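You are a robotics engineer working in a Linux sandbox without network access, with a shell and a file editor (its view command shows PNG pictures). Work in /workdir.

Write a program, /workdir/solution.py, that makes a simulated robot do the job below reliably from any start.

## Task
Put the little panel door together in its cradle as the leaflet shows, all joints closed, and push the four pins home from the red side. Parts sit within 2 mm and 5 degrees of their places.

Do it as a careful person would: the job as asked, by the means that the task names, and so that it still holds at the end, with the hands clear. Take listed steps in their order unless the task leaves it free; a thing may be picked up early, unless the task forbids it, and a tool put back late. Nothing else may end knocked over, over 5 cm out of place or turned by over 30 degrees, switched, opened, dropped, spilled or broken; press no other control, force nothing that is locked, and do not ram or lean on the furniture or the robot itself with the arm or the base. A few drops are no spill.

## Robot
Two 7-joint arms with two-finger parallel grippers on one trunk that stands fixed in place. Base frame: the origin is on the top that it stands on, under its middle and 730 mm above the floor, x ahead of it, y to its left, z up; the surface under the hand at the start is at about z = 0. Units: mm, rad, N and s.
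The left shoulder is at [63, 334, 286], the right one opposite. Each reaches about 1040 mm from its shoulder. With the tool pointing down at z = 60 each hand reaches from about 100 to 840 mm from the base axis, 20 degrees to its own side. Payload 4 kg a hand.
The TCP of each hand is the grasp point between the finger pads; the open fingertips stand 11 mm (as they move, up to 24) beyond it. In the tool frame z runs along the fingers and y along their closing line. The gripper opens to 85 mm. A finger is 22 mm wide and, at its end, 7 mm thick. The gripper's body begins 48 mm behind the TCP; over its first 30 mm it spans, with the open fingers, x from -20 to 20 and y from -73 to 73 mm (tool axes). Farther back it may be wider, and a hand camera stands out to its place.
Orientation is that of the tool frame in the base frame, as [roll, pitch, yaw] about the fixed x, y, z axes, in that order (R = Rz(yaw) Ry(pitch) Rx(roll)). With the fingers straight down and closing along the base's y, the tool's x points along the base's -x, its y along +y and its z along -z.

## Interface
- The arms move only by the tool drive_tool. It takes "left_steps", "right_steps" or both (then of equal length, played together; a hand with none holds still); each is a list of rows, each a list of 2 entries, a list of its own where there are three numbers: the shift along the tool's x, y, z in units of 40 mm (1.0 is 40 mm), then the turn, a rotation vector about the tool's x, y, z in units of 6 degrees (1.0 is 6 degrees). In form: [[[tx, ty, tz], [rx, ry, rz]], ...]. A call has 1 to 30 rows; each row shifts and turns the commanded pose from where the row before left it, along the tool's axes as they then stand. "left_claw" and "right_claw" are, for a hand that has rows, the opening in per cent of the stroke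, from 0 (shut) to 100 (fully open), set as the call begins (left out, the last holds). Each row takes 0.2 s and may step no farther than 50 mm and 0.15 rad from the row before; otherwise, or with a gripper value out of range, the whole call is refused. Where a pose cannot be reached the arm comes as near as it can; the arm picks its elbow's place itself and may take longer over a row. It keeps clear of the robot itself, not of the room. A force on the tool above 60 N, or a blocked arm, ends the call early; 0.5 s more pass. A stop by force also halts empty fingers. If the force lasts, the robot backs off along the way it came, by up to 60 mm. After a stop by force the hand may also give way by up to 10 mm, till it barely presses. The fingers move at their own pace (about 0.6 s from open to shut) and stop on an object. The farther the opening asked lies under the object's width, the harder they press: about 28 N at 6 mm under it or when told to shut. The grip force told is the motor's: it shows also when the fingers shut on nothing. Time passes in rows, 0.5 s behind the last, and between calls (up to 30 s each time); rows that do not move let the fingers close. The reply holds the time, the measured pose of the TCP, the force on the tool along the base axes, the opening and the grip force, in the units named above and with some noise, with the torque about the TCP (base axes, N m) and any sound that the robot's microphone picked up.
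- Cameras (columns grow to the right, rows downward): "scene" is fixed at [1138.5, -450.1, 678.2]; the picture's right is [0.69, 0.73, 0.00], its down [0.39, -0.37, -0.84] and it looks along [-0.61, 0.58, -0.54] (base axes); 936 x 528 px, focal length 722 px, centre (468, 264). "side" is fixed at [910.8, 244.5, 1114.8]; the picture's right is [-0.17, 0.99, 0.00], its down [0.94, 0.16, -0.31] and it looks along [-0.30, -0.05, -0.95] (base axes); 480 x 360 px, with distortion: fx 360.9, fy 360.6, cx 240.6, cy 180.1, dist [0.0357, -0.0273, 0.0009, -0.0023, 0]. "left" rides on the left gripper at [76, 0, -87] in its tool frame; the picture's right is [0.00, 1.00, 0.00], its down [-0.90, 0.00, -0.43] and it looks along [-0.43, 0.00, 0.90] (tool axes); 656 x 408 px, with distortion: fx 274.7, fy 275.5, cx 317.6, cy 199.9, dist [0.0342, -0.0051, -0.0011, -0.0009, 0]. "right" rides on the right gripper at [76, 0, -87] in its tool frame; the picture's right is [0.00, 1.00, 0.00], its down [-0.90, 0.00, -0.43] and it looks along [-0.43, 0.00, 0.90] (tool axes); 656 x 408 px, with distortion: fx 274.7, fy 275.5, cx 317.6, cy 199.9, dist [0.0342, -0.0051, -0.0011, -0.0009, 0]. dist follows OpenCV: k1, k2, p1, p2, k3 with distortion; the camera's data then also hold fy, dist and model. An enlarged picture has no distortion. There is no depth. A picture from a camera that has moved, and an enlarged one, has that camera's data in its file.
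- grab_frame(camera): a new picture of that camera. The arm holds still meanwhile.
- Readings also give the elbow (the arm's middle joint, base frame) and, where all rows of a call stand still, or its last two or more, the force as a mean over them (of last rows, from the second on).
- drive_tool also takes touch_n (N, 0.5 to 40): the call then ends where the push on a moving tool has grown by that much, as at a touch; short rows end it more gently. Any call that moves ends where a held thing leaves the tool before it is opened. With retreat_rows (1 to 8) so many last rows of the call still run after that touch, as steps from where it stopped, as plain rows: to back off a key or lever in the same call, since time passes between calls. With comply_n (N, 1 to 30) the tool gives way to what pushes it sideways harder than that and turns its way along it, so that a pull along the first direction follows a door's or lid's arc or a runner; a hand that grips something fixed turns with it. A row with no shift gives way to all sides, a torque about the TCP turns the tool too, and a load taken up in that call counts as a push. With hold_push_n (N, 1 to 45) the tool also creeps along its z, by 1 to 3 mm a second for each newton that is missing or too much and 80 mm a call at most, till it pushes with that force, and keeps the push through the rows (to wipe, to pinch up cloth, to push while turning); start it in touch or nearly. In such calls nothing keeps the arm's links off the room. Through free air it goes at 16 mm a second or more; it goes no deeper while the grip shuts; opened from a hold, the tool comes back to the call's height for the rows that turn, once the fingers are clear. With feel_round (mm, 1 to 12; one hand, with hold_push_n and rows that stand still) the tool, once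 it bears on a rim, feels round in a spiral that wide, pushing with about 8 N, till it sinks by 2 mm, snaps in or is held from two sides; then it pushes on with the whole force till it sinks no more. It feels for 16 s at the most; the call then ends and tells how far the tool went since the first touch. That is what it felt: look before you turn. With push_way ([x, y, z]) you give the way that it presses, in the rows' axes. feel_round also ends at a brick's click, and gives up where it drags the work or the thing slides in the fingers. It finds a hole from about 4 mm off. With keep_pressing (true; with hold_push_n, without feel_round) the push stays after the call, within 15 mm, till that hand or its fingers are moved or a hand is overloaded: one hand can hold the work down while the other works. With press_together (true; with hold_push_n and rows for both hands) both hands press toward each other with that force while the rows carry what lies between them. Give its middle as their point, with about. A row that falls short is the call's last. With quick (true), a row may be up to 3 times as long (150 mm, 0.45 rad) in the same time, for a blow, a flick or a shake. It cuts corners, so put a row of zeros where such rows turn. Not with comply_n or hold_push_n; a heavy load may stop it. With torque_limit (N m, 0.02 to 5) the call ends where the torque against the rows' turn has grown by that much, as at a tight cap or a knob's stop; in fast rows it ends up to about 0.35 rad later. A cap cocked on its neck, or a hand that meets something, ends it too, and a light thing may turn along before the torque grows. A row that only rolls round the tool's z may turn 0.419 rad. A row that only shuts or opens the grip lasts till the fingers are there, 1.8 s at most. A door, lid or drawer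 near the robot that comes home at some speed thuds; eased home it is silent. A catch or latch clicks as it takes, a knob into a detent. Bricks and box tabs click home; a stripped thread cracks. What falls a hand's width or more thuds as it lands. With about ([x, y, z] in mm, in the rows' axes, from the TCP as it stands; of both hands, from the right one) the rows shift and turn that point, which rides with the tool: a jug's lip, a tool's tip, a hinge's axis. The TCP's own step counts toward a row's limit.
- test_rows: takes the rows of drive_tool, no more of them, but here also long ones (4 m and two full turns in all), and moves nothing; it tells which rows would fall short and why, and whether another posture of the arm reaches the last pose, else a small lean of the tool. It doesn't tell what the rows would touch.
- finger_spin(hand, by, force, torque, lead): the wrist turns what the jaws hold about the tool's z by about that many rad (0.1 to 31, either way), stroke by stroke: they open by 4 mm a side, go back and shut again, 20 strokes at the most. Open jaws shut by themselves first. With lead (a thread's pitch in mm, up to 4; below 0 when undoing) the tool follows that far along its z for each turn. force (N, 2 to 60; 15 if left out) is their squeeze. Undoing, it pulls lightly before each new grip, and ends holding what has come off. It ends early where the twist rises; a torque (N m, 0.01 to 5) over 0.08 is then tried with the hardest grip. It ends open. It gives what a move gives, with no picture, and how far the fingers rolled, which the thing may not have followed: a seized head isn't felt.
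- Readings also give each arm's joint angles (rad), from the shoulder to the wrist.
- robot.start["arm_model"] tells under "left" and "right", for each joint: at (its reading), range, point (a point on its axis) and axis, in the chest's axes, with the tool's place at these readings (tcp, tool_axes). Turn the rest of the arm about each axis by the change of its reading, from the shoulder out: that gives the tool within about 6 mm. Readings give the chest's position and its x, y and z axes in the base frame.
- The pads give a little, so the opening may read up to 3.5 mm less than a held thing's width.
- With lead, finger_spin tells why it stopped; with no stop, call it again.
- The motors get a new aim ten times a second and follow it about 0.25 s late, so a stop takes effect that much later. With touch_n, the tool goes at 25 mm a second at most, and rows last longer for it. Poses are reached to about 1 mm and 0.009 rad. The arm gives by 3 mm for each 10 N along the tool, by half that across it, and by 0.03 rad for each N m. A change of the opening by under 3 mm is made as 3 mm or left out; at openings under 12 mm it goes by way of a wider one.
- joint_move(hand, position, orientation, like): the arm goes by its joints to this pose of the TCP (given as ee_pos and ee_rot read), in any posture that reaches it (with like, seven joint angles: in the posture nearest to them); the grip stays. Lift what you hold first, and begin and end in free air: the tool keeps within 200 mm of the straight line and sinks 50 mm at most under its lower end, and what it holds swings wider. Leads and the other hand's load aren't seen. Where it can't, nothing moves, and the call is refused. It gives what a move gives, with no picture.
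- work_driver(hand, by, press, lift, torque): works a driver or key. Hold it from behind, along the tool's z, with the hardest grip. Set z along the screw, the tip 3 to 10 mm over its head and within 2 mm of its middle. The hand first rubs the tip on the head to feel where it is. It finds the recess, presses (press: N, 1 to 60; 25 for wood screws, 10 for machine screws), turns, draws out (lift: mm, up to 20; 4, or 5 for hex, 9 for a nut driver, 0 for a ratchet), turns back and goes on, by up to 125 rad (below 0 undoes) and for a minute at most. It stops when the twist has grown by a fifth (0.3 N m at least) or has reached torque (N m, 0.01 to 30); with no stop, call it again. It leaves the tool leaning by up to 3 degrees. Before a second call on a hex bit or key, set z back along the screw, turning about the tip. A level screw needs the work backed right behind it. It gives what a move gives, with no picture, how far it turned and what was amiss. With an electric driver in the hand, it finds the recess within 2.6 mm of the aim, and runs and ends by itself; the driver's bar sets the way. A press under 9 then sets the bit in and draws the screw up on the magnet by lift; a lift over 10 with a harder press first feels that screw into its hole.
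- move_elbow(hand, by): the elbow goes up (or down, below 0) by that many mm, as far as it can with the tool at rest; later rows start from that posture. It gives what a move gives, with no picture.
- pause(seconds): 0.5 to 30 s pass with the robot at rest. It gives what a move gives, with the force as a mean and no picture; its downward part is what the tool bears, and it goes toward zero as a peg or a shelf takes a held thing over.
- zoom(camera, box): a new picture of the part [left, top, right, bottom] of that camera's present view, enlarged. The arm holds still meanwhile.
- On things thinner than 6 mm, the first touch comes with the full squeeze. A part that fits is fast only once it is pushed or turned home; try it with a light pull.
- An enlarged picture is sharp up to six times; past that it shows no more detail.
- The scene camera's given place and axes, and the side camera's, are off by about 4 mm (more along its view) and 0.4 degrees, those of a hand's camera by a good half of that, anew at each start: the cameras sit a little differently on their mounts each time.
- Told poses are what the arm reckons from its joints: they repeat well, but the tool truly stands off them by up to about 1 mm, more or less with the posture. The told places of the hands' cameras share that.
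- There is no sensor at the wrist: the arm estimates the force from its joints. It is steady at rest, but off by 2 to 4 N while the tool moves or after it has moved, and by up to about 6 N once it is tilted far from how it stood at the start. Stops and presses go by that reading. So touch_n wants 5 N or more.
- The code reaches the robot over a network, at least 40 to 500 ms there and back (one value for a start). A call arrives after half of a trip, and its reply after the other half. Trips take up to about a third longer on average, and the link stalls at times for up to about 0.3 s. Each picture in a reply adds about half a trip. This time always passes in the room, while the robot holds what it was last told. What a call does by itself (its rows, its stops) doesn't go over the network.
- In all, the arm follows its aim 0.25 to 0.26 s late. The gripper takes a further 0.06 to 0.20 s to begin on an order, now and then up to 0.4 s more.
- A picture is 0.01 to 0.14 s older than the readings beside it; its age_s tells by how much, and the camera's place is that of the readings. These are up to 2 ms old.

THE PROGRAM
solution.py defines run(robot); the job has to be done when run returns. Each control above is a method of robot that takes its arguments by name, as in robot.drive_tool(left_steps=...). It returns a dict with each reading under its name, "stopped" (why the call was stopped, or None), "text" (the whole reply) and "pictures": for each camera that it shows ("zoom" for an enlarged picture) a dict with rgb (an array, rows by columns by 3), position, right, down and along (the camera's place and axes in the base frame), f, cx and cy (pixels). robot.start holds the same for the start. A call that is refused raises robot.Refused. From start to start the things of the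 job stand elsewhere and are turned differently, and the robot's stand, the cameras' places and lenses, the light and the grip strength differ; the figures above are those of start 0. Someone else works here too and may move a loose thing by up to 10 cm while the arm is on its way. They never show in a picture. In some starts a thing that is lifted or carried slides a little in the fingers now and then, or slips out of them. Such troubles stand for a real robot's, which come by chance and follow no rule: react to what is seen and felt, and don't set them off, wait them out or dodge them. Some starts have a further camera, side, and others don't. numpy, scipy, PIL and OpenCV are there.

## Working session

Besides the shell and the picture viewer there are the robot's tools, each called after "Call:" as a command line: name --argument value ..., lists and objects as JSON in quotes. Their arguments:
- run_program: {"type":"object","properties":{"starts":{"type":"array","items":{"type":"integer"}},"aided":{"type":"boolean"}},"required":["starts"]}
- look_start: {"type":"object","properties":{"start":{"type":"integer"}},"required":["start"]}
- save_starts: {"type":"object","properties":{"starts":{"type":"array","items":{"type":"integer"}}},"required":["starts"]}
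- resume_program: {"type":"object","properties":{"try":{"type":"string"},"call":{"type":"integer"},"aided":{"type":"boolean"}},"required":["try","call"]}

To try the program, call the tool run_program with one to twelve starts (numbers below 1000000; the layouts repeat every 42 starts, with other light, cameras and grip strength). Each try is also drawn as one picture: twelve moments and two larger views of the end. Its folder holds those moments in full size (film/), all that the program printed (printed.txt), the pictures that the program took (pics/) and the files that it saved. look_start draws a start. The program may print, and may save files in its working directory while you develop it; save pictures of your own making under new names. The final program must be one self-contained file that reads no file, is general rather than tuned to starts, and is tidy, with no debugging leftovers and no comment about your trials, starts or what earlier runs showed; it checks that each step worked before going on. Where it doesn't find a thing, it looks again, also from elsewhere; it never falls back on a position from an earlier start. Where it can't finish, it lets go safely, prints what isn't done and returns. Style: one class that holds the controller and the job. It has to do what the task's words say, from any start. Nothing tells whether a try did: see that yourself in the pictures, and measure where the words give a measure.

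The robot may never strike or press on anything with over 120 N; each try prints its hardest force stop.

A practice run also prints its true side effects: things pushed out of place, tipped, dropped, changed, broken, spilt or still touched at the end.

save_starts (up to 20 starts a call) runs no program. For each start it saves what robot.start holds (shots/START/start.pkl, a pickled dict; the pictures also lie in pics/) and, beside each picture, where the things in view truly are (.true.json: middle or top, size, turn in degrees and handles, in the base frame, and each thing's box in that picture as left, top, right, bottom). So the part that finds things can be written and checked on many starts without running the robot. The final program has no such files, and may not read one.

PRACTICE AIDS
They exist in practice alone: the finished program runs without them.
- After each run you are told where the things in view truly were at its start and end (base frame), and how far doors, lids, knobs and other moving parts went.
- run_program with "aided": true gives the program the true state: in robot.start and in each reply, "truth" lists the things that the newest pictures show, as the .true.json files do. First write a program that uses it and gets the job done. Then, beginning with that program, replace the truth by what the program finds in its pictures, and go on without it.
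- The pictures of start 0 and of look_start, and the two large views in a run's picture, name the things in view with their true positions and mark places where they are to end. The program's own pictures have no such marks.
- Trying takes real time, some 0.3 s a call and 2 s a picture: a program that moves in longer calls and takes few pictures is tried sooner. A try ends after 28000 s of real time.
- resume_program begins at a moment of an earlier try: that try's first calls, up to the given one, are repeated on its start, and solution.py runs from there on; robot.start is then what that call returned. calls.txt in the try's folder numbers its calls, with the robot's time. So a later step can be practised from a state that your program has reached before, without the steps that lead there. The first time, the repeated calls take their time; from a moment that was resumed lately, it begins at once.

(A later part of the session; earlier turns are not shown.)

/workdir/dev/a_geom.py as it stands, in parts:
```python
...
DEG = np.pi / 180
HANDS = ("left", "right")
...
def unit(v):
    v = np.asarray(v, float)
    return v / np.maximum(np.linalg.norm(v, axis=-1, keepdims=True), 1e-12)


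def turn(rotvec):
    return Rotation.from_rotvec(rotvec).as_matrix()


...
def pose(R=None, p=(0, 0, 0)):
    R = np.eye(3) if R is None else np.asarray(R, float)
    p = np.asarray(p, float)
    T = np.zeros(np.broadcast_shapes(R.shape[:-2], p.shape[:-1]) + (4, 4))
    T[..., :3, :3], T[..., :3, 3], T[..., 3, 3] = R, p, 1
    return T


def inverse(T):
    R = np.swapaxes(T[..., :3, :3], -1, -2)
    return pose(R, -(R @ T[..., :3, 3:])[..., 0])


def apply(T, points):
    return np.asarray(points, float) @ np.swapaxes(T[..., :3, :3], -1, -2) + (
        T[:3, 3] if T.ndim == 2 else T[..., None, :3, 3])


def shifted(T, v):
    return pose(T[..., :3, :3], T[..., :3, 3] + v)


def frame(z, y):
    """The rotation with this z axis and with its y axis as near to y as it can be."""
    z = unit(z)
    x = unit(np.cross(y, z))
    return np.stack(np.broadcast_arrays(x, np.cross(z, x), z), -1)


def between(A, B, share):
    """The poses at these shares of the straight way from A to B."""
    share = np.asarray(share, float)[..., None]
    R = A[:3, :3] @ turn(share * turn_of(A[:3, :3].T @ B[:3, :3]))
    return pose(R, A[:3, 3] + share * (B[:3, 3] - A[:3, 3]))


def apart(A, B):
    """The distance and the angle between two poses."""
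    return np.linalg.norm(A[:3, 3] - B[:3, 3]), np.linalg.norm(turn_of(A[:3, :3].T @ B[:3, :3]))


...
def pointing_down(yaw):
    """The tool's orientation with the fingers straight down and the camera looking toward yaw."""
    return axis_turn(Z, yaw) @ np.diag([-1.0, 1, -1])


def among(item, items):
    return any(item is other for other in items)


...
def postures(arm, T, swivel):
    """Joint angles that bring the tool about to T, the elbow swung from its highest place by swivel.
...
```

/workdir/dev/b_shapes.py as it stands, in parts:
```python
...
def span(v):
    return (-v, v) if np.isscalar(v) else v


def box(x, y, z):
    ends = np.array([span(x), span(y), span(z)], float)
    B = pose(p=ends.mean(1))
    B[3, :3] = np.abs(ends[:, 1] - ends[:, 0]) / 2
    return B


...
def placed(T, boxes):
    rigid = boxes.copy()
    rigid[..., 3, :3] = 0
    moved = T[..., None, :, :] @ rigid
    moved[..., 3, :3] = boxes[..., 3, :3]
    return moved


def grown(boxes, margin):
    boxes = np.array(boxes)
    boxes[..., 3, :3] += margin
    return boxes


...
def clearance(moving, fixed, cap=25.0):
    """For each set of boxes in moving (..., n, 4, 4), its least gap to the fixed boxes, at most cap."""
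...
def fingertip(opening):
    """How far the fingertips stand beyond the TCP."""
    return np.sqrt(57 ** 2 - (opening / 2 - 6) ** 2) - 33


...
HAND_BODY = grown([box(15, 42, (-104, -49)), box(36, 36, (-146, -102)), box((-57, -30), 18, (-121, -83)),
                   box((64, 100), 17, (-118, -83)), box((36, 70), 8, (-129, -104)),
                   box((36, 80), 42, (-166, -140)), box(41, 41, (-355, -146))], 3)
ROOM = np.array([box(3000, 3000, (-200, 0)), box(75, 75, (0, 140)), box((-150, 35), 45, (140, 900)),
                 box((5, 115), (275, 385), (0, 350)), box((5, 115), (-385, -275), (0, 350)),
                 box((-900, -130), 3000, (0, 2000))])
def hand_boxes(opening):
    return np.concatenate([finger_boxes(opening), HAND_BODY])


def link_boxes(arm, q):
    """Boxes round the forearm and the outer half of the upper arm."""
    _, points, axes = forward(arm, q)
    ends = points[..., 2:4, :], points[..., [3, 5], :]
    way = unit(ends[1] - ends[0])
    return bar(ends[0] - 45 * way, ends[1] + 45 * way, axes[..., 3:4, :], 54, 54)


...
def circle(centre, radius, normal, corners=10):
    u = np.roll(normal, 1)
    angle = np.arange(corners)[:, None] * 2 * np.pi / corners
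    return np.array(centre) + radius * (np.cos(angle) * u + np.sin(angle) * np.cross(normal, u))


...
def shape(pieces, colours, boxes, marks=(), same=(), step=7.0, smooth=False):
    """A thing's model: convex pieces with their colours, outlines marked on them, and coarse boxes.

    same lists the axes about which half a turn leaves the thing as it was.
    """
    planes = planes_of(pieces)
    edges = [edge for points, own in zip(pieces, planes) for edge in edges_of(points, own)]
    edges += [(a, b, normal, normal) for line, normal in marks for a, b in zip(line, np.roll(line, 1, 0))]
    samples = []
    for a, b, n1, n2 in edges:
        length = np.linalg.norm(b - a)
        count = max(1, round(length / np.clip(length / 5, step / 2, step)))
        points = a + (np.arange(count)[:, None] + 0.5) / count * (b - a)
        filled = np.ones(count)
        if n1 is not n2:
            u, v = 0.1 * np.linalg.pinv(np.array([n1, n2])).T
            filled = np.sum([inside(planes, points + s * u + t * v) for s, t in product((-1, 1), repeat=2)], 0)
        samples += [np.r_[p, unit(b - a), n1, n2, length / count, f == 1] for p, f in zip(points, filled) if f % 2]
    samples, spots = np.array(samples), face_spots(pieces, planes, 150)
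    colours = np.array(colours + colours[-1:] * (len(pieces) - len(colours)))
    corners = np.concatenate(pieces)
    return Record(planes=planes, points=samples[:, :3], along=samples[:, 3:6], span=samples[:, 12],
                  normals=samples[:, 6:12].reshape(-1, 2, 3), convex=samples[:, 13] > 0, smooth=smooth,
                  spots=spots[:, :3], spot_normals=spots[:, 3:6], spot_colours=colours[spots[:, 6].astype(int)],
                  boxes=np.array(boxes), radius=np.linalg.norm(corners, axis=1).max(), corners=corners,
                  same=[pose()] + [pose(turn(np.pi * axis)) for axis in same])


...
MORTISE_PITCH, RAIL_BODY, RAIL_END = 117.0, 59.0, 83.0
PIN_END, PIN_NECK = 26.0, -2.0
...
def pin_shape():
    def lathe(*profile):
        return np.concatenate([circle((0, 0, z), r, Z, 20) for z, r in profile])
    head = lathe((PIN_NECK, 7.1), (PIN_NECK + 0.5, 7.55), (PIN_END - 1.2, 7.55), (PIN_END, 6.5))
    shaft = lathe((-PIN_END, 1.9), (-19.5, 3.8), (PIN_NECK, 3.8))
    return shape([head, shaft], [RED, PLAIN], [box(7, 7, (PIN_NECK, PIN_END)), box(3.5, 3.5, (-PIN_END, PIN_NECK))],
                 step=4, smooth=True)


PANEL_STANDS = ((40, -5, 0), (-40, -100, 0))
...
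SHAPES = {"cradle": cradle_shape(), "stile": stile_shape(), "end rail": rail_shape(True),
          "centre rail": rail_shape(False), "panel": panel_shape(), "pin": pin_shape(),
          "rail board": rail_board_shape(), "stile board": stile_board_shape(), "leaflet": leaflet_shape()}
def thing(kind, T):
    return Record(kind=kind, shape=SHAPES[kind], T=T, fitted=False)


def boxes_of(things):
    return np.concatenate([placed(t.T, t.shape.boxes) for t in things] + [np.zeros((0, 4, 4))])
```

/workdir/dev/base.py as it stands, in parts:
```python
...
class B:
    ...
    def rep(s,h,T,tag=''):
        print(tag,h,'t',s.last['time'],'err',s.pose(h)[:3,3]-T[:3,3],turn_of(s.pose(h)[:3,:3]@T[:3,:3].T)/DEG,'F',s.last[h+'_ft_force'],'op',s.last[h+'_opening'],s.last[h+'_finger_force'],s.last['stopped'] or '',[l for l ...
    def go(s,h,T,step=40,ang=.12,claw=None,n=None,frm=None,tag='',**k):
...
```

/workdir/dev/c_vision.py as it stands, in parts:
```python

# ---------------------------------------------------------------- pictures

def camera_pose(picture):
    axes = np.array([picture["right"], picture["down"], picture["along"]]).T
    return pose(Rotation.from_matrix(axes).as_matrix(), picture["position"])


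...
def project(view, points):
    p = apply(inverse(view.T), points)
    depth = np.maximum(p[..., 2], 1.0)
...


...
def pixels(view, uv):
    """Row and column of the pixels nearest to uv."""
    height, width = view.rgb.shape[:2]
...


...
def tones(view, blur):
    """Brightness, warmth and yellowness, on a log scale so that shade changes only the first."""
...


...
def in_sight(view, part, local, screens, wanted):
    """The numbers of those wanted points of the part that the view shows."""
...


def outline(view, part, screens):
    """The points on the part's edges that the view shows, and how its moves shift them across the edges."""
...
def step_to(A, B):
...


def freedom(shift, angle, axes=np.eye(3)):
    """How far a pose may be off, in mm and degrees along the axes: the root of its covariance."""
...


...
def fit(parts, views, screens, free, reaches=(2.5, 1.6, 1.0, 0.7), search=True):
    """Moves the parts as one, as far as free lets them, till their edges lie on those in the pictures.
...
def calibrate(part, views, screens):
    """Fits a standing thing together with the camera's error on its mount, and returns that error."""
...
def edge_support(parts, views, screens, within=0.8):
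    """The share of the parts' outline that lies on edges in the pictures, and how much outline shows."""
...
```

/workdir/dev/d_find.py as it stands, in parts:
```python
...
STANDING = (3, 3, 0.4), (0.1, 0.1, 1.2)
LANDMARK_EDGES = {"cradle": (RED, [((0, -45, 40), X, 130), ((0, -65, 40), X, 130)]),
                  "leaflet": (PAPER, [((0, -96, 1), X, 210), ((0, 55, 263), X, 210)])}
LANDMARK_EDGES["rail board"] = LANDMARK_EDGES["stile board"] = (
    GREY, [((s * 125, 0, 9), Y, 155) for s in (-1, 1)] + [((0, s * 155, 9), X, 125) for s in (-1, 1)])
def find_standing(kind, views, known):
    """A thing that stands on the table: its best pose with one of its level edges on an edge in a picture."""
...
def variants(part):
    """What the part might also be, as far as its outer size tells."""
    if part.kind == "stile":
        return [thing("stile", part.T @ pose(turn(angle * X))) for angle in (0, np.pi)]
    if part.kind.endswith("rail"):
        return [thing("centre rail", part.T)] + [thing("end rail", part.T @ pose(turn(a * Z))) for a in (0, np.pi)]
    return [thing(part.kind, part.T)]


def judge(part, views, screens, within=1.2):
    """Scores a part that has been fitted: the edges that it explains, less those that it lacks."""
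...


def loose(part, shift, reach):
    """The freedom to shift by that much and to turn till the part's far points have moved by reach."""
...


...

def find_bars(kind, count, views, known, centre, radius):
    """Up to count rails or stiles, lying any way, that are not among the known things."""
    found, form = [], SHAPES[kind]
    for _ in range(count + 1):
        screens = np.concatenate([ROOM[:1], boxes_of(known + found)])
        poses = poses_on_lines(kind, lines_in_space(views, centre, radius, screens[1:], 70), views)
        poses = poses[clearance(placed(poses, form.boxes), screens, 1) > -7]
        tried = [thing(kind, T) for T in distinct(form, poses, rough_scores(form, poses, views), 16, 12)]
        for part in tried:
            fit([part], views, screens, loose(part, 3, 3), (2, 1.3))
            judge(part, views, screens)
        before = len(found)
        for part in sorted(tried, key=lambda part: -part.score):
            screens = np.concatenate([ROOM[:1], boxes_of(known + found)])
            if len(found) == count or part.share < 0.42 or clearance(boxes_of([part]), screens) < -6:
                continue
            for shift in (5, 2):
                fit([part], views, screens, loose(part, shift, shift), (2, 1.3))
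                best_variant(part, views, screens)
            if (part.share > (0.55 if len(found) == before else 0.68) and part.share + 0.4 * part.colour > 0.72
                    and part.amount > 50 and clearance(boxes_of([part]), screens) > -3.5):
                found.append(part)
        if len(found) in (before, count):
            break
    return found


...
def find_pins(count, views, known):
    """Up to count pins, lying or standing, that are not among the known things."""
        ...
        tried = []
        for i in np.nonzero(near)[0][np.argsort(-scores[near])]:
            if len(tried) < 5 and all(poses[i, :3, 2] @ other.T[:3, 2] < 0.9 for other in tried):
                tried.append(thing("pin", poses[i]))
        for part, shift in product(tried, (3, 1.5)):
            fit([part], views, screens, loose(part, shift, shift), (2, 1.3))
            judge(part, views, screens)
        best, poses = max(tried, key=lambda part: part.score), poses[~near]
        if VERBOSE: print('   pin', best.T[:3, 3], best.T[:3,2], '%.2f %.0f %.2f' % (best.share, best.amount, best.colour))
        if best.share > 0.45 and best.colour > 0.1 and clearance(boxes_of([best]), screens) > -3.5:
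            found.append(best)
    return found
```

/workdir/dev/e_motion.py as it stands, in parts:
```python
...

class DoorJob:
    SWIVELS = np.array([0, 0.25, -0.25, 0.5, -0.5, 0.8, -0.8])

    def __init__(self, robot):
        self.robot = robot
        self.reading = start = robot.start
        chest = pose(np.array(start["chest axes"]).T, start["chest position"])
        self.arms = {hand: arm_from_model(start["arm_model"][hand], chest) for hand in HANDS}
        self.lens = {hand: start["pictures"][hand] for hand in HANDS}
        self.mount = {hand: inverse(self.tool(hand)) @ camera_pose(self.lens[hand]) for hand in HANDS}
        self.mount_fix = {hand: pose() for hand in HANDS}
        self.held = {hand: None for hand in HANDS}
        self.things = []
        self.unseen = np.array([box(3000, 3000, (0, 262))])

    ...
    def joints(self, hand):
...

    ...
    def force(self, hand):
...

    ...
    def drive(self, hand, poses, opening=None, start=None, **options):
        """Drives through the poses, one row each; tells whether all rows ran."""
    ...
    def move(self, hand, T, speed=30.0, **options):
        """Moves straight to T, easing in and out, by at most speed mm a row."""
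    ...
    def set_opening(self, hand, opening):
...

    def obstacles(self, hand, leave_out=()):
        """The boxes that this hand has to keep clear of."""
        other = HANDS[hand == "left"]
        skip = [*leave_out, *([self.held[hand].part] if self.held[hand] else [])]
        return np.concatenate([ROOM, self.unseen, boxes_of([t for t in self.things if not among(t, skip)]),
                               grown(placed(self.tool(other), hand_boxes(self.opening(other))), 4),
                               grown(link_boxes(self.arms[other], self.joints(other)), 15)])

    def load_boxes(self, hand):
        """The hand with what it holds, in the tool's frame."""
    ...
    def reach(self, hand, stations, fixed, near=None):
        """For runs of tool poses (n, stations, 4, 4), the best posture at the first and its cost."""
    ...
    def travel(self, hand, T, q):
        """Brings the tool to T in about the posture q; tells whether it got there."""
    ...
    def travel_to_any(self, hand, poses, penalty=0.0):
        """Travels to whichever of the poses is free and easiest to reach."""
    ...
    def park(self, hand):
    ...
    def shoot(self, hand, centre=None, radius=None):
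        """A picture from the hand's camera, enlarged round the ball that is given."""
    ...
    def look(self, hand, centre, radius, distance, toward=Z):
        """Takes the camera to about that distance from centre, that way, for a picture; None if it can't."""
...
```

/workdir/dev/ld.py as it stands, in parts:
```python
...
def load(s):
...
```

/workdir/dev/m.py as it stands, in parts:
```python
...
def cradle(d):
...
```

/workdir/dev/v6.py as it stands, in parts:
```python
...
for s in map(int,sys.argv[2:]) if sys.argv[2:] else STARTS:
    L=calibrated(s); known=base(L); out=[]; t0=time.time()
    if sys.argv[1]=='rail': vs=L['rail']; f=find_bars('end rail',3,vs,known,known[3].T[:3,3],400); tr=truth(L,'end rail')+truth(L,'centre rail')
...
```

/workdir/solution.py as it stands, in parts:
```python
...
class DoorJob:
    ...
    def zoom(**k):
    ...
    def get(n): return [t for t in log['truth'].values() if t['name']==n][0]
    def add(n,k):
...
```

```bash
cd /workdir && python3 - <<'EOF'
s=open('dev/b_shapes.py').read()
s=s.replace("same lists the axes about which half a turn leaves the thing as it was.","same lists the turns, in half turns, that leave the thing as it was.")
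s=s.replace("step=4, smooth=True)","same=[k / 12 * Z for k in range(1, 24)], step=4, smooth=True)")
s=s.replace("return Record(kind=kind, shape=SHAPES[kind], T=T, fitted=False)","return Record(kind=kind, shape=SHAPES[kind], T=T)")
open('dev/b_shapes.py','w').write(s)
s=open('dev/d_find.py').read()
s=s.replace('''        if VERBOSE: print('   pin', best.T[:3, 3], best.T[:3,2], '%.2f %.0f %.2f' % (best.share, best.amount, best.colour))
''','')
s=s.replace('''def find_bars(''','''def tone_step(part, view, screens, inner, outer, normal):
    """How much the inner points of a face differ in tone from the outer ones beside them, and how well that shows.

    inner is (n, 3), outer is (n, k, 3), both in the part's frame.
    """
    points = np.concatenate([inner[:, None], outer], 1)
    flat = points.reshape(-1, 3)
    shown = np.zeros(len(flat), bool)
    shown[in_sight(view, part, flat + 0.3 * normal, screens, ~shown)] = True
    shown = shown.reshape(len(inner), -1).all(1)
    facing = unit(apply(inverse(part.T), view.T[:3, 3]) - inner.mean(0)) @ normal
    if facing < 0.2 or shown.mean() < 0.25:
        return 0.0, 0.0
    uv, depth = project(view, apply(part.T, points[shown].reshape(-1, 3)))
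    tone = tones(view, 0.6)[pixels(view, uv)].reshape(shown.sum(), -1, 3)
    step = np.linalg.norm(np.median(tone[:, 1:] - tone[:, :1], axis=0), axis=-1).min()
    return step, np.clip(6 * facing * view.f / depth.mean() - 2, 0, 5) / 5 * min(2 * shown.mean(), 1)


def rail_signs(part, views, screens):
    """Evidence for holes in the rail's tenons, for a groove toward its +x and for one toward its -x."""
    signs, raw = np.zeros(3), []
    along = np.linspace(-52, 52, 27)[:, None] * Z
    for view, side in product(views, (1, -1)):
        middle = 18 * side * X + along + np.linspace(-1.5, 1.5, 3)[np.arange(27) % 3, None] * Y
        step, sure = tone_step(part, view, screens, middle, (18 * side * X + along)[:, None] + (5.6 * Y, -5.6 * Y), side * X)
        signs[1 + (side < 0)] += sure * np.clip((step - 0.13) / 0.07, -1, 1)
        if sure: raw.append((1 + (side < 0), round(step, 2), round(sure, 1)))
        for end in (1, -1):
            hole = np.array((0, 2.8 * side, 71 * end))
            step, sure = tone_step(part, view, screens, circle(hole, 1.6, Y, 8),
                                   circle(0 * Y, 0.5, Y, 8)[:, None] + hole + (7 * X, -7 * X), side * Y)
            signs[0] += 0.5 * sure * np.clip((step - 0.2) / 0.1, -1, 1)
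            if sure: raw.append((0, round(step, 2), round(sure, 1)))
    part.raw = sorted(raw)
    return 2 * np.tanh(signs / 2)


def name_rail(part, views, screens):
    """Makes the rail an end rail, groove toward its +x, or the centre rail; notes how clear that is."""
    odds = np.array([(-1, 1, 1), (1, 1, -1), (1, -1, 1)]) @ rail_signs(part, views, screens) / 2
    vars(part).update(vars(variants(part)[odds.argmax()]), lead=np.diff(np.sort(odds))[-1])


def find_bars(''')
open('dev/d_find.py','w').write(s)
EOF
cat > dev/d_grasp.py <<'EOF'


# ---------------------------------------------------------------- grasps and places

def grasps_on(closing, width, along, face, tips, enough, toll=0.0):
    """Grasps that close along an axis on a pair of faces, as rows of (pose, width, cost).

    face and tips give the faces' extent and the fingertips' places, along and across; enough is the
    area of pad on the face that makes a full grip.
    """
    axes = np.array([along, np.cross(closing, along)])
    pad = np.array(list(product(np.arange(0.5, 38), np.arange(-10.5, 11))))
    low, high = np.array([span(face[0]), span(face[1])]).T
    for angle, tip in product(np.arange(24) * 15 * DEG, product(*tips)):
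        c, s = np.cos(angle), np.sin(angle)
        touch = tip - pad @ np.array([(c, s), (-s, c)])
        touch = touch[((touch > low) & (touch < high)).all(1)]
        if len(touch) > 0.4 * enough:
            way = (c, s) @ axes
            cost = toll + 4 * max(1 - len(touch) / enough, 0) + abs(touch[:, 0].mean() - (low + high)[0] / 2) / 40
            for sign in (1, -1):
                yield pose(frame(way, sign * closing), tip @ axes - fingertip(width) * way), width, cost


def grasp_table(kind, *sets):
    """The grasps that leave the palm clear of the part, without those that its symmetry repeats."""
    form, rows, seen = SHAPES[kind], [], set()
    for G, width, cost in (row for rows_of_set in sets for row in rows_of_set):
        key = min(tuple(np.round(S @ G + 1e-3, 1).ravel() + 0.0) for S in form.same[::len(form.same) // 12 * 6 or 1])
        if key not in seen:
            seen.add(key)
            rows.append((G, width, cost))
    G, width, cost = map(np.array, zip(*rows))
    free = clearance(placed(G, HAND_BODY), form.boxes) > 3
    return Record(G=G[free], width=width[free], cost=cost[free])


def rail_grasps(kind):
    places = (-45, -30, -15, 0, 15, 30, 45)
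    return grasp_table(kind, grasps_on(X, 36, Z, (RAIL_BODY, 9), (places, (-6, -3, 0, 3, 6)), 270),
                       grasps_on(Y, 18, Z, (RAIL_BODY, 18), (places, (-12, -5, 5, 12)), 400))


GRASPS = {
    "stile": grasp_table("stile", grasps_on(Y, 18, X, (135, 18), ((-60, -25, 0, 25, 60), (-8, -2, 2, 5, 8, -5)), 400),
                         grasps_on(Z, 36, X, (135, 9), ((-60, 0, 60), (-6, -2, 2, 6)), 300)),
    "end rail": rail_grasps("end rail"), "centre rail": rail_grasps("centre rail"),
    "panel": grasp_table("panel", grasps_on(Y, 13.8, X, (24.6, 43.6), ((-10, 0, 10), (-28, -18, 0, 18, 28)), 480)),
    "pin": grasp_table("pin", grasps_on(Y, 15, Z, ((PIN_NECK, PIN_END), 1),
                                        ((2, 6, 10, 14, 18), (-10, -5, -3, -1, 1, 3, 5, 10)), 40),
                       grasps_on(Z, 52, X, (2, 2), ((-5, 0, 5), (-5, 0, 5)), 16, toll=2))}


def slot(name, kind, p, R=None, out=Z, depth=24.0):
    """A part's place in the cradle's frame; it is entered from depth mm away toward out."""
    return Record(name=name, kind=kind, T=pose(R, p), out=out, depth=depth, part=None)


def job_steps():
    """The leaflet's steps, each with the places that it fills."""
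    sides = ((-1, "first"), (1, "second"))
    return [[slot("bottom stile", "stile", (0, 0, 58))],
            [slot("centre rail", "centre rail", (0, 0, 135))]
            + [slot(f"{name} end rail", "end rail", (s * MORTISE_PITCH, 0, 135), turn(np.pi * (s > 0) * Z))
               for s, name in sides],
            [slot(f"{name} panel", "panel", (s * MORTISE_PITCH / 2, 0, 134.8), depth=126) for s, name in sides],
            [slot("top stile", "stile", (0, 0, 212), turn(np.pi * X))],
            [slot(f"{name} {level} pin", "pin", (s * MORTISE_PITCH, -9 + PIN_NECK, z), frame(-Y, Z), -Y)
             for level, z in (("lower", 64), ("upper", 206)) for s, name in sides]]
EOF
cat > dev/f_survey.py <<'EOF'

    def looks_round(self, hand, centre, radius, distance, lean, headings):
        """Pictures of a place from these compass headings, each leaning that many degrees off the vertical."""
        ways = [turn(h * DEG * Z) @ (np.sin(lean * DEG), 0, np.cos(lean * DEG)) for h in headings]
        return [view for view in (self.look(hand, centre, radius, distance, way) for way in ways) if view]

    def screens(self, *leave_out):
        return boxes_of([t for t in self.things if not among(t, leave_out)])

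    def nearer_hand(self, point):
        return min(HANDS, key=lambda hand: np.linalg.norm(point - self.arms[hand].shoulder))

    def use(self, hand):
        """Gets the other hand out of this one's way."""
        self.park(HANDS[hand == "left"])

    # ------------------------------------------------------------ the survey

    def find_landmarks(self):
        """Finds the cradle, the two boards and the leaflet in wide pictures."""
        rounds = [("left", (560, 480), (540, 180), (380, 250)), ("right", (520, -110), (290, -170)),
                  ("left", (700, 300), (450, 650), (450, 0)), ("right", (450, 60), (600, -300), (200, -350))]
        found, views = {}, {hand: [] for hand in HANDS}
        for number, (hand, *spots) in enumerate(rounds):
            self.use(hand)
            views[hand] += [v for v in (self.look(hand, np.r_[spot, 0], 900, 500) for spot in spots) if v]
            for kind in LANDMARK_EDGES:
                if kind not in found and (number or kind != "stile board"):
                    best = find_standing(kind, views[hand], list(found.values()))
                    log(kind, hand, vars(best).get("share"), best.score)
                    if best.score > (4.5 if kind == "leaflet" else 6) and best.share > 0.52:
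                        found[kind] = best
            if len(found) == len(LANDMARK_EDGES):
                return found
        raise Stuck("cannot find the " + " or the ".join(set(LANDMARK_EDGES) - set(found)))

    def align_camera(self, hand, mark):
        """Finds how the camera truly sits on the hand, from pictures of a landmark at three rolls of the wrist."""
        poses = pose(pointing_down(np.arange(12) * 30 * DEG), mark.T[:3, 3] + 270 * Z)
        rolls, views = postures(self.arms[hand], poses, 0)[0][:, 6], []
        for roll in np.array([2.3, 0.2, -1.9]) * np.sign(self.joints(hand)[6]):
            if self.travel_to_any(hand, poses, 3 * np.abs(rolls - roll)):
                views.append(self.shoot(hand, mark.T[:3, 3] + 30 * Z, 170))
        if len(views) < 3:
            views += self.looks_round(hand, mark.T[:3, 3] + 30 * Z, 170, 330, 25, (90, 180, 270))
        options = [thing(mark.kind, mark.T @ pose(turn(angle * Z))) for angle in (0, np.pi)]
        for option in options:
            option.fix = calibrate(option, views, self.screens(mark))
            for view in views:
                view.T = view.told @ option.fix
            option.share = edge_support([option], views, self.screens(mark))[0]
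        best = max(options, key=lambda option: option.share)
        log("calibrated", hand, [o.share for o in options], best.fix[:3, 3])
        mark.T, self.mount_fix[hand] = best.T, best.fix
        for view in views:
            view.T = view.told @ best.fix
        return views

    def inspect_rail(self, hand, rail):
        """Looks at a rail's sides till it is clear which rail it is and where its groove lies."""
        sides = [s * rail.T[:3, k] for k in (0, 1) for s in (1, -1)]
        sides = sorted((n for n in sides if abs(n[2]) < 0.75), key=lambda n: n @ (rail.T[:3, 3] - self.arms[hand].shoulder))
        views = []
        for side, rise, slant in [(n, 1.1, 0) for n in sides] + [(n, 1.4, s) for s in (0.8, -0.8) for n in sides]:
            view = self.look(hand, rail.T[:3, 3], 100, 230, unit(side * (1, 1, 0)) + rise * Z + slant * rail.T[:3, 2] * (1, 1, 0))
            if view:
                views.append(view)
                fit([rail], views, self.screens(rail), loose(rail, 1.5, 1.5))
                name_rail(rail, views, self.screens(rail))
                log("rail", rail.kind, rail.T[:3, 3], rail.lead, rail.raw)
                if rail.lead > 1.2 and len(views) > 1:
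                    break
        keep("inspect", (views, rail.kind, rail.T, self.screens(rail)))

    def search(self, hand, board, wanted, views):
        """Looks round a board, and then further afield, till the wanted parts are found; wanted maps kinds to counts."""
        middle = board.T[:3, 3] + 15 * Z
        spots = [middle + 150 * turn(angle * DEG * Z) @ unit(middle * (1, 1, 0)) for angle in (0, 90, 180, 270)]
        for more in [[], spots[:1], spots[1:]]:
            for spot in more:
                views += self.looks_round(hand, spot, 190, 330, 25, (30, 150, 270))
            for kind, count in wanted.items():
                lack = count - sum(t.kind.endswith(kind) for t in self.things)
                if lack and kind == "pin":
                    self.things += find_pins(lack, views[-12:], self.things)
                elif lack:
                    self.things += find_bars("end rail" if kind == "rail" else kind, lack, views[-9:], self.things, middle, 450)
            if all(sum(t.kind.endswith(kind) for t in self.things) == count for kind, count in wanted.items()):
                return True
        return False

    def survey(self):
        """Finds everything that the job needs."""
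        for hand in HANDS:
            self.move(hand, shifted(self.tool(hand), max(0, 340 - self.tool(hand)[2, 3]) * Z))
        marks = self.find_landmarks()
        self.things, self.cradle = list(marks.values()), marks["cradle"]
        self.boards = board, rail_board = marks["stile board"], marks["rail board"]
        self.unseen = np.array([box(3000, 3000, (0, 175))])

        self.use("right")
        self.align_camera("right", board)
        views = self.looks_round("right", board.T[:3, 3] + 15 * Z, 270, 420, 22, range(0, 360, 72))
        self.search("right", board, {"stile": 2, "pin": 4}, views)

        self.use("left")
        self.align_camera("left", self.cradle)
        views = self.looks_round("left", rail_board.T[:3, 3] + 15 * Z, 260, 400, 24, range(0, 360, 60))
        fit([rail_board], views, self.screens(rail_board), freedom(*STANDING))
        for at in PANEL_STANDS:
            panel = thing("panel", rail_board.T @ pose(p=at + 78.5 * Z))
            fit([panel], views, self.screens(), freedom(1, (2, 1, 1), panel.T[:3, :3]))
            judge(panel, views, self.screens())
            log("panel", panel.share)
            if panel.share > 0.35:
                self.things.append(panel)
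        self.search("left", rail_board, {"rail": 3}, views)
        keep("rails", views)
        self.unseen = np.array([box(3000, 3000, (0, 45))])
        for rail in [t for t in self.things if t.kind.endswith("rail")]:
            self.inspect_rail("left", rail)
EOF
cat > dev/g_job.py <<'EOF'

    # ------------------------------------------------------------ planning

    def access(self, hand, part, T, out, wanted=None):
        """For each grasp of the part at T, the best tool pose to take it there or leave it there, and its cost.

        The part comes or goes along the vector out; the open hand comes or goes along its own axis.
        """
        table, same = GRASPS[part.kind], np.array(part.shape.same)
        fixed = self.obstacles(hand, [part], False)
        poses = (T @ same)[None] @ table.G[:, None]
        cost, gap = np.full(poses.shape[:2], np.inf), np.zeros(poses.shape[:2])
        posture = np.zeros(poses.shape[:2] + (7,))
        possible = (poses[..., 2, 2] < 0.1) & (poses[..., 2, 3] - 300 * poses[..., 2, 2] > 50)
        possible &= True if wanted is None else wanted[:, None]
        for width in np.unique(table.width):
            i, j = np.nonzero(possible & (table.width == width)[:, None])
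            room = np.full(len(i), 12.0)
            for opening, back, share, slack in ((width + 7, 0, 0, 0), (width, 0, 0, 0), (width + 7, 30, 0, 1),
                                                (width + 7, 65, 0, 2), (width + 7, BACK, 0, 12), (width, 0, 0.3, 0),
                                                (width, 0, 0.65, 1), (width, 0, 1, 2)):
                if len(i):
                    tool = shifted(poses[i, j] @ pose(p=-back * Z), share * out)
                    room = np.minimum(room, clearance(placed(tool, hand_boxes(opening)), fixed, 12 + slack) - slack)
                    i, j, room = i[room > 0.8], j[room > 0.8], room[room > 0.8]
            if len(i):
                at = poses[i, j]
                posture[i, j], cost[i, j] = self.reach(hand, np.stack([at, at @ pose(p=-BACK * Z), shifted(at, out)], 1), fixed)
                cost[i, j] += 4 * np.exp((0.8 - room) / 1.5) + 0.1 * (12 - room)
                gap[i, j] = room
        each, best = np.arange(len(cost)), cost.argmin(1)
        return Record(cost=cost[each, best], tool=poses[each, best], q=posture[each, best], gap=gap[each, best])

    def way_out(self, part):
        """The vector along which the part lifts clear of what lies round it, or None."""
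        fixed = self.screens(part)
        upright = max((s * part.T[:3, k] for k in range(3) for s in (1, -1)), key=lambda axis: axis[2])
        ways = [upright if part.kind == "panel" else Z] + [unit(Z + lean * turn(k * np.pi / 4 * Z) @ X)
                                                           for lean in (0.3, 0.8) for k in range(8)]
        here, rise = clearance(boxes_of([part]), fixed), np.arange(4, 200, 6.0)
        for way in ways:
            gaps = clearance(placed(shifted(part.T, rise[:, None] * way), part.shape.boxes), fixed)
            clear = np.nonzero((gaps > 15) & (rise > 50))[0]
            end = clear[0] if len(clear) else len(rise) - 1
            if gaps[:end + 1].min() > min(here, 0) - 1.0:
                return rise[end] * way
        return None

    def home(self, place):
        return self.cradle.T @ place.T

    def plans_for(self, part, places):
        """The best way for each hand to take the part straight to each of the places."""
        out, table = self.way_out(part), GRASPS[part.kind]
        for hand in HANDS if out is not None else ():
            take = self.access(hand, part, part.T, out)
            for place in places if np.isfinite(take.cost).any() else ():
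                put = self.access(hand, part, self.home(place), self.cradle.T[:3, :3] @ place.out * (place.depth + HOVER),
                                  np.isfinite(take.cost))
                cost = table.cost + take.cost + put.cost + self.blindness(hand, place, put.tool)
                k = cost.argmin()
                if np.isfinite(cost[k]):
                    yield Record(cost=cost[k], hand=hand, part=part, place=place, out=out, width=table.width[k],
                                 take=take.tool[k], take_q=take.q[k], put=put.tool[k], put_q=put.q[k],
                                 terms=(table.cost[k], take.cost[k], put.cost[k], take.gap[k], put.gap[k]))

    def blindness(self, hand, place, tools):
        """The cost of tool poses from which the camera cannot see the part's leading end go in."""
        if place.kind in ("stile", "panel"):
            return 1.5 * (1 + tools[:, 2, 2])
        tip = apply(self.home(place), (0, 0, -RAIL_END if place.kind.endswith("rail") else -PIN_END))
        p = apply(inverse(tools @ self.mount[hand]), [tip])[:, 0]
        return np.clip((np.abs(np.arctan2(p[:, 1], p[:, 2]) + 5 * DEG) - 22 * DEG) / (10 * DEG), 0, 3)

    # ------------------------------------------------------------ taking and fitting

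    def settle(self, hand, T, speed=20.0):
        """Moves to T and then takes out what the joints' friction has left over."""
        arrived = self.move(hand, T, speed)
        for _ in range(2):
            distance, angle = apart(self.tool(hand), T)
            if arrived and (distance > 0.3 or angle > 0.003):
                self.drive(hand, [between(self.tool(hand), T, 0.8)])
        return arrived and apart(self.tool(hand), T)[0] < 2

    def take(self, plan):
        """Grasps the part and lifts it clear; tells whether it is in the hand."""
        hand, part = plan.hand, plan.part
        grasp = inverse(part.T) @ plan.take
        self.use(hand)
        if not self.travel(hand, plan.take @ pose(p=-BACK * Z), plan.take_q):
            return False
        self.set_opening(hand, min(85, plan.width + 45))
        views = [self.shoot(hand, part.T[:3, 3], part.shape.radius + 25)]
        before = part.T
        fit([part], views, self.screens(part), loose(part, 2, 1.5))
        judge(part, views, self.screens(part))
        log("hover", part.kind, step_to(before, part.T), part.share, part.amount)
        keep("hover", (views, part.kind, before, self.screens(part)))
        T = part.T @ grasp
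        fixed = self.obstacles(hand, [part], False)
        openings = plan.width + np.arange(7, 24, 2)
        gaps = np.array([clearance(placed(T @ pose(p=-np.arange(0, 70, 15)[:, None] * Z), hand_boxes(o)), fixed).min()
                         for o in openings])
        opening = openings[gaps >= min(gaps[0] - 0.3, 3)].max()
        self.set_opening(hand, opening)
        self.settle(hand, T @ pose(p=-35 * Z))
        arrived = self.move(hand, T, 6, touch_n=12)
        log("at grasp", arrived, step_to(T, self.tool(hand)), self.force(hand), opening)
        self.drive(hand, [self.tool(hand)] * 3, plan.width - 9)
        log("closed", self.opening(hand), self.reading[hand + "_finger_force"], self.force(hand))
        self.held[hand] = Record(part=part, in_tool=inverse(self.tool(hand)) @ self.tool(hand) @ inverse(grasp), width=self.opening(hand))
        self.move(hand, shifted(self.tool(hand), plan.out), 12)
        log("lifted", self.opening(hand), self.force(hand))
        return True

    def door(self):
        return [self.cradle] + [place.part for step in self.steps for place in step if place.part]

    def sight(self, hand, place):
        """Measures the held part and the door in one picture."""
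        hold, door = self.held[hand], self.door()
        part = hold.part
        view = self.shoot(hand, part.T[:3, 3], part.shape.radius + 30)
        before, was = part.T, self.cradle.T
        keep("sight", (view, part.kind, part.T, [(t.kind, t.T) for t in door], self.tool(hand)))
        fit([part], [view], self.screens(part), freedom((1.5, 0.4, 1.5), (0.4, 1.5, 0.4), self.tool(hand)[:3, :3]))
        hold.in_tool = inverse(self.tool(hand)) @ part.T
        fit(door, [view], self.screens(*door), freedom((1.2, 1.2, 0.6), (0.1, 0.1, 0.25)))
        log("sight", step_to(before, part.T), edge_support([part], [view], self.screens(part)), step_to(was, self.cradle.T),
            edge_support(door, [view], self.screens(*door)))
        picture("sight", view, self.things)

    def tool_for(self, hand, place, short):
        """The tool's pose that holds the part that far short of its place."""
        hold, home = self.held[hand], self.home(place)
        if hold.part.kind == "pin":
            axis = hold.part.T[:3, 2]
            home = pose(turn(np.cross(axis, home[:3, 2])) @ hold.part.T[:3, :3], home[:3, 3])
        else:
            home = min((home @ S for S in hold.part.shape.same), key=lambda T: apart(T, hold.part.T)[1])
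        return shifted(home, self.cradle.T[:3, :3] @ place.out * short) @ inverse(hold.in_tool)

    def put(self, plan):
        hand, part, place = plan.hand, plan.part, plan.place
        out = self.cradle.T[:3, :3] @ place.out
        if not self.travel(hand, shifted(plan.put, out * (place.depth + HOVER)), plan.put_q):
            log("no route")
            return False
        self.settle(hand, self.tool_for(hand, place, place.depth + 12))
        self.sight(hand, place)
        self.settle(hand, self.tool_for(hand, place, place.depth + 3))
        self.sight(hand, place)
        self.settle(hand, self.tool_for(hand, place, place.depth + 3))
        home, base = self.tool_for(hand, place, 0), self.force(hand)
        R = self.cradle.T[:3, :3]
        for k in range(int(place.depth / 3) + 14):
            step = 3 if (self.tool(hand) - home)[:3, 3] @ out < 30 or k < 6 else 15
            self.drive(hand, [shifted(self.tool(hand), -out * step / 2), shifted(self.tool(hand), -out * step)])
            log("  in", (self.tool(hand) - home)[:3, 3] @ R, (self.force(hand) - base) @ R, self.reading.get("sound", ""))
            if (self.force(hand) - base) @ out > 16:
                break
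        spy(self, place.name)
        self.drive(hand, [shifted(self.tool(hand), out * 4)])
        self.set_opening(hand, plan.width + 9)
        self.held[hand] = None
        part.T, place.part = min((self.home(place) @ S for S in part.shape.same), key=lambda T: apart(T, part.T)[1]), part
        self.move(hand, self.tool(hand) @ pose(p=-BACK * Z), 20)
        return True

    def fill(self, step):
        while places := [place for place in step if not place.part]:
            parts = [t for t in self.things if not among(t, self.door())]
            plans = [plan for part in parts if any(p.kind == part.kind for p in places)
                     for plan in self.plans_for(part, [p for p in places if p.kind == part.kind])]
            if not plans:
                raise Stuck("no way for " + places[0].name)
            plan = min(plans, key=lambda plan: plan.cost)
            log("PLAN", plan.place.name, plan.hand, plan.cost, plan.terms, plan.take[:3, 2], plan.put[:3, 2], self.reading["time"])
            if not (self.take(plan) and self.put(plan)):
                raise Stuck("failed " + plan.place.name)
            checkpoint(self, plan.place.name)
EOF
python3 - <<'EOF'
s=open('/workdir/dev/e_motion.py').read()
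s=s.replace('''class DoorJob:
''','''BACK = 100.0    # how far behind a grasp the open hand starts and ends
HOVER = 30.0    # how far short of its way in a carried part arrives


class Stuck(Exception):
    """The job cannot go on."""


class DoorJob:
''').replace("        self.things = []\n","        self.things, self.cradle, self.boards = [], None, ()\n        self.steps = job_steps()\n")
s=s.replace("def obstacles(self, hand, leave_out=()):","def obstacles(self, hand, leave_out=(), passing=True):")
s=s.replace('''        return np.concatenate([ROOM, self.unseen, boxes_of([t for t in self.things if not among(t, skip)]),
                               grown(placed(self.tool(other), hand_boxes(self.opening(other))), 4),
                               grown(link_boxes(self.arms[other], self.joints(other)), 15)])''','''        boxes = [ROOM, self.screens(*skip)]
        if passing:
            boxes += [self.unseen, grown(placed(self.tool(other), self.load_boxes(other)), 4),
                      grown(link_boxes(self.arms[other], self.joints(other)), 15)]
        return np.concatenate(boxes)''')
open('/workdir/dev/e_motion.py','w').write(s)
EOF
cat > dev/y_debug.py <<'EOF'


import pickle as _pk, os as _os, time as _tm
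np.set_printoptions(precision=2, suppress=True, linewidth=200, legacy="1.25")
_KEPT, _CALLS, _N = {}, [0], [0]
def _fmt(a):
    if isinstance(a, (float, np.floating)): return "%.2f" % a
    if isinstance(a, (list, tuple)): return "(" + " ".join(map(_fmt, a)) + ")"
    if isinstance(a, np.ndarray) and a.shape == (6,): return _fmt(a[:3]) + _fmt(a[3:] / DEG)
    if isinstance(a, np.ndarray) and a.ndim == 1: return "[" + " ".join("%.1f" % v for v in a) + "]"
    return str(a)
def log(*a):
    with open("log.txt", "a") as f: f.write("%d " % _CALLS[0] + " ".join(map(_fmt, a)) + "\n")
def _strip(x):
    if isinstance(x, Record) and hasattr(x, "rgb"): return Record(**{**vars(x), "cache": {}})
    if isinstance(x, (list, tuple)): return type(x)(map(_strip, x))
    return x
def keep(key, x):
    _N[0] += 1
    _pk.dump(_strip(x), open("%s_%03d.pkl" % (key, _CALLS[0]), "wb"))
def picture(tag, v, things):
    im = v.rgb.copy()
    for t in things:
        line = outline(v, t, boxes_of([o for o in things if o is not t]))
        for u in line.uv: cv2.circle(im, tuple(np.round(u * 8).astype(int)), 7, (0, 255, 255) if t.kind in GRASPS else (60, 60, 255), -1, cv2.LINE_AA, 3)
    cv2.imwrite("o_%03d_%s.jpg" % (_CALLS[0], tag), im[..., ::-1])
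def spy(job, tag, centre=None, radius=170):
    p = job.scene; C = camera_pose(p)
    c = apply(inverse(C), apply(job.cradle.T, (0, 0, 130)) if centre is None else centre)
    m = p["f"] * c[:2] / c[2] + (p["cx"], p["cy"]); h = p["f"] * radius / c[2] * np.array((1.5, 1))
    size = np.array(p["rgb"].shape[1::-1]); h = np.minimum(h, size / 2); m = np.clip(m, h, size - h)
    cv2.imwrite("s_%03d_%s.jpg" % (_CALLS[0], tag.replace(" ", "_")), job.robot.zoom(camera="scene", box=list(np.r_[m - h, m + h]))["pictures"]["zoom"]["rgb"][..., ::-1])
def checkpoint(job, name):
    log("CHECKPOINT", name, job.reading["time"])
    _pk.dump({k: _strip(v) for k, v in vars(job).items() if k not in ("robot", "reading")}, open("ck_%d.pkl" % _CALLS[0], "wb"))
class _Counted:
    def __init__(s, robot): s._r = robot; s.start = robot.start; s.Refused = robot.Refused
    def __getattr__(s, n):
        f = getattr(s._r, n)
        def call(**k):
            _CALLS[0] += 1
            try: r = f(**k)
            except s.Refused as e:
                log("REFUSED", n, e); raise
            if r.get("stopped") and "touch_n" not in k: log("STOPPED", n, r["stopped"])
            return r
        return call
def make_job(robot):
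    robot = _Counted(robot)
    if robot.start["time"] > 0:
        path = open("/workdir/resume.txt").read().strip()
        job = DoorJob.__new__(DoorJob); vars(job).update(_pk.load(open(path, "rb"))); job.robot = robot; job.reading = robot.start
        _CALLS[0] = int(path.split("_")[-1][:-4])
        for t in job.things: t.shape = SHAPES[t.kind]
        return job, True
    job = DoorJob(robot); job.scene = robot.start["pictures"]["scene"]
    return job, False
EOF
cat > dev/z_run.py <<'EOF'
def run(robot):
    job, resumed = make_job(robot)
    if not resumed:
        job.survey(); checkpoint(job, "survey")
    for step in job.steps[:4]: job.fill(step)
EOF
cat > build.sh <<'EOF'
#!/bin/bash
cd /workdir/dev && cat a_geom.py b_shapes.py c_vision.py d_find.py d_grasp.py e_motion.py f_survey.py g_job.py y_debug.py ${1:-z_run.py} > ../solution.py && cd .. && python3 -c "
import time; t=time.time(); import solution; print('import %.1fs'%(time.time()-t), {k:len(v.G) for k,v in solution.GRASPS.items()})"
EOF
chmod +x build.sh; ./build.sh
cat > dev/p1.py <<'EOF'
import sys,pickle,time; sys.path.insert(0,'/workdir')
from solution import *
import solution; solution.log=lambda *a: print(*map(solution._fmt,a)); log=solution.log
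def offline(s):
    j=DoorJob(Record(start=pickle.load(open(f'/workdir/shots/{s}/start.pkl','rb'))))
    j.things=[thing(k,T) for w in('rail','stile') for k,T in pickle.load(open(f'/workdir/dev/found_{w}_{s}.pkl','rb'))]
    j.cradle=j.things[0]; j.boards=j.things[1],j.things[3]; j.unseen=np.array([box(3000,3000,(0,45))]); return j
if __name__=='__main__':
  for s in map(int,sys.argv[1:]):
    j=offline(s); print('start',s)
    for step in j.steps:
        while places:=[p for p in step if not p.part]:
            t0=time.time(); parts=[t for t in j.things if not among(t,j.door())]
            if places[0].kind.endswith('rail') and parts:
                rails=[t for t in parts if t.kind.endswith('rail')]
                if not any(t.kind==p.kind for t in rails for p in places) and rails: rails[0].kind=places[0].kind; rails[0].shape=SHAPES[places[0].kind]
            plans=[pl for part in parts if any(p.kind==part.kind for p in places) for pl in j.plans_for(part,[p for p in places if p.kind==part.kind])]
            if not plans:
                place=places[0]; part=next((t for t in parts if t.kind==place.kind),None) or thing(place.kind,pose()); log('  NONE',place.name,part.T[:3,3])
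                if not among(part,j.things): j.things.append(part)
            else:
                p=min(plans,key=lambda p:p.cost); part,place=p.part,p.place
                log('  ',place.name,p.hand[0],p.cost,np.array(p.terms),'w%d tilt %.0f %.0f'%(p.width,np.arccos(-p.take[2,2])/DEG,np.arccos(np.clip(-p.put[2,2],-1,1))/DEG),'%.0fs'%(time.time()-t0))
            part.T=j.home(place); place.part=part
EOF
OMP_NUM_THREADS=1 python3 dev/p1.py 3 0
```

```text
import 2.3s {'stile': 534, 'end rail': 1042, 'centre rail': 521, 'panel': 104, 'pin': 712}
start 3
   bottom stile l 4.60 [1.8 0.0 2.8 12.0 2.0] w18 tilt 0 0 1s
   centre rail l 3.75 [0.9 1.0 1.8 4.9 12.0] w36 tilt 52 45 1s
   second end rail l 4.91 [1.4 2.2 1.3 4.1 12.0] w36 tilt 61 30 0s
   first end rail l 6.78 [2.4 3.0 1.3 1.9 7.3] w36 tilt 45 45 0s
   first panel l 0.00 [0.0 0.0 0.0 12.0 12.0] w13 tilt 0 0 1s
   second panel l 0.00 [0.0 0.0 0.0 12.0 12.0] w13 tilt 0 0 0s
   top stile r 1.00 [0.1 0.2 0.7 10.3 6.2] w18 tilt 15 15 1s
   first upper pin r 1.31 [0.3 0.7 0.3 6.3 9.0] w15 tilt 4 90 9s
   second upper pin r 3.51 [1.0 1.5 0.9 3.6 5.4] w15 tilt 13 61 4s
   first lower pin r 4.30 [1.0 1.4 1.7 3.8 3.1] w15 tilt 15 33 3s
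  NONE second lower pin [465.6 -258.8 17.1]
start 0
   bottom stile l 4.60 [1.8 0.0 2.8 12.0 2.0] w18 tilt 0 0 1s
   second end rail l 0.49 [0.3 0.1 0.1 11.3 12.0] w36 tilt 11 75 1s
   centre rail l 1.87 [0.1 1.2 0.5 4.3 12.0] w36 tilt 14 75 1s
   first end rail l 3.78 [0.7 1.8 1.2 3.0 12.0] w36 tilt 30 60 0s
   first panel l 0.00 [0.0 0.0 0.0 12.0 12.0] w13 tilt 0 0 0s
   second panel l 0.00 [0.0 0.0 0.0 12.0 12.0] w13 tilt 0 0 0s
   top stile l 0.69 [0.0 0.0 0.7 12.0 6.2] w18 tilt 0 0 1s
   second upper pin l 1.41 [0.3 0.7 0.4 6.3 8.0] w15 tilt 2 0 13s
   first upper pin l 2.25 [0.3 1.0 0.9 4.8 5.0] w15 tilt 2 15 8s
   second lower pin l 5.07 [2.3 2.3 0.4 2.4 8.2] w15 tilt 40 47 4s
  NONE first lower pin [662.2 -44.2 16.2]
```

Call:
run_program --starts '[3]' --aided true

```text
start 3: the program crashed; ended at 142 s after 62 calls; force stops 0; side effects: none; picture: runs/010_start3/film.png
truly, at the start (base frame, mm): door cradle middle [510.0, 180.0, 32.0], turned 90.0 degrees; oak stile middle [536.0, -76.0, 27.0], turned -178.0 degrees; oak stile middle [539.0, -146.0, 27.0], turned -178.0 degrees; drawbore pin middle [545.0, -105.0, 16.0], turned -76.0 degrees; drawbore pin middle [613.0, -189.0, 17.0], turned 76.0 degrees; drawbore pin middle [652.0, -178.0, 16.0], turned -9.0 degrees; drawbore pin middle [466.0, -260.0, 17.0], turned 93.0 degrees; oak end rail middle [402.0, 383.0, 18.0], turned 167.0 degrees; oak centre rail middle [486.0, 605.0, 18.0], turned 29.0 degrees; oak end rail middle [369.0, 528.0, 14.0], turned -5.0 degrees; raised walnut panel middle [648.0, 441.0, 78.0], turned 91.0 degrees; raised walnut panel middle [551.0, 519.0, 78.0], turned 91.0 degrees; door leaflet middle [261.0, 194.0, 133.0], turned 91.0 degrees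; rail and panel board middle [547.0, 479.0, 25.0], turned 91.0 degrees; stile and pin board middle [539.0, -161.0, 18.0], turned 92.0 degrees
truly, at the end (base frame, mm): door cradle middle [510.0, 180.0, 32.0], turned 90.0 degrees; oak stile middle [536.0, -76.0, 27.0], turned -178.0 degrees; oak stile middle [539.0, -146.0, 27.0], turned -178.0 degrees; drawbore pin middle [545.0, -105.0, 16.0], turned -76.0 degrees; drawbore pin middle [613.0, -189.0, 17.0], turned 76.0 degrees; drawbore pin middle [652.0, -178.0, 16.0], turned -9.0 degrees; drawbore pin middle [466.0, -260.0, 17.0], turned 93.0 degrees; oak end rail middle [402.0, 383.0, 18.0], turned 167.0 degrees; oak centre rail middle [486.0, 605.0, 18.0], turned 29.0 degrees; oak end rail middle [369.0, 528.0, 14.0], turned -5.0 degrees; raised walnut panel middle [648.0, 441.0, 78.0], turned 91.0 degrees; raised walnut panel middle [551.0, 519.0, 78.0], turned 91.0 degrees; rail and panel board middle [547.0, 479.0, 25.0], turned 91.0 degrees; black star knob middle [415.0, -605.0, 14.0], turned -90.0 degrees; featherboard leaflet middle [46.0, -720.0, 133.0], turned 90.0 degrees; new featherboard middle [316.0, -505.0, 7.0], turned 176.0 degrees
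Traceback (most recent call last):
  File "solution.py", line 1643, in run
    job.survey(); checkpoint(job, "survey")
    ~~~~~~~~~~^^
  File "solution.py", line 1400, in survey
    self.inspect_rail("left", rail)
    ~~~~~~~~~~~~~~~~~^^^^^^^^^^^^^^
  File "solution.py", line 1347, in inspect_rail
    fit([rail], views, self.screens(rail), loose(rail, 1.5, 1.5))
    ~~~^^^^^^^^^^^^^^^^^^^^^^^^^^^^^^^^^^^^^^^^^^^^^^^^^^^^^^^^^^
  File "solution.py", line 626, in fit
    H, g = prior.copy(), prior @ step_to(parts[0].T, start)
                                 ~~~~~~~^^^^^^^^^^^^^^^^^^^
  File "solution.py", line 584, in step_to
    return np.r_[B[:3, 3] - A[:3, 3], turn_of(B[:3, :3] @ A[:3, :3].T)]
                                      ~~~~~~~^^^^^^^^^^^^^^^^^^^^^^^^^
  File "solution.py", line 30, in turn_of
    return Rotation.from_matrix(R).as_rotvec()
           ~~~~~~~~~~~~~~~~~~~~^^^
  File "scipy/spatial/transform/_rotation.pyx", line 1143, in scipy.spatial.transform._rotation.Rotation.from_matrix
ValueError: Non-positive determinant (left-handed or null coordinate frame) in rotation matrix 0: [[ 4.80e+34 -6.06e+32 -1.88e+35]
 [-5.74e+32  7.24e+30  2.25e+33]
 [-1.89e+35  2.39e+33  7.43e+35]].
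```

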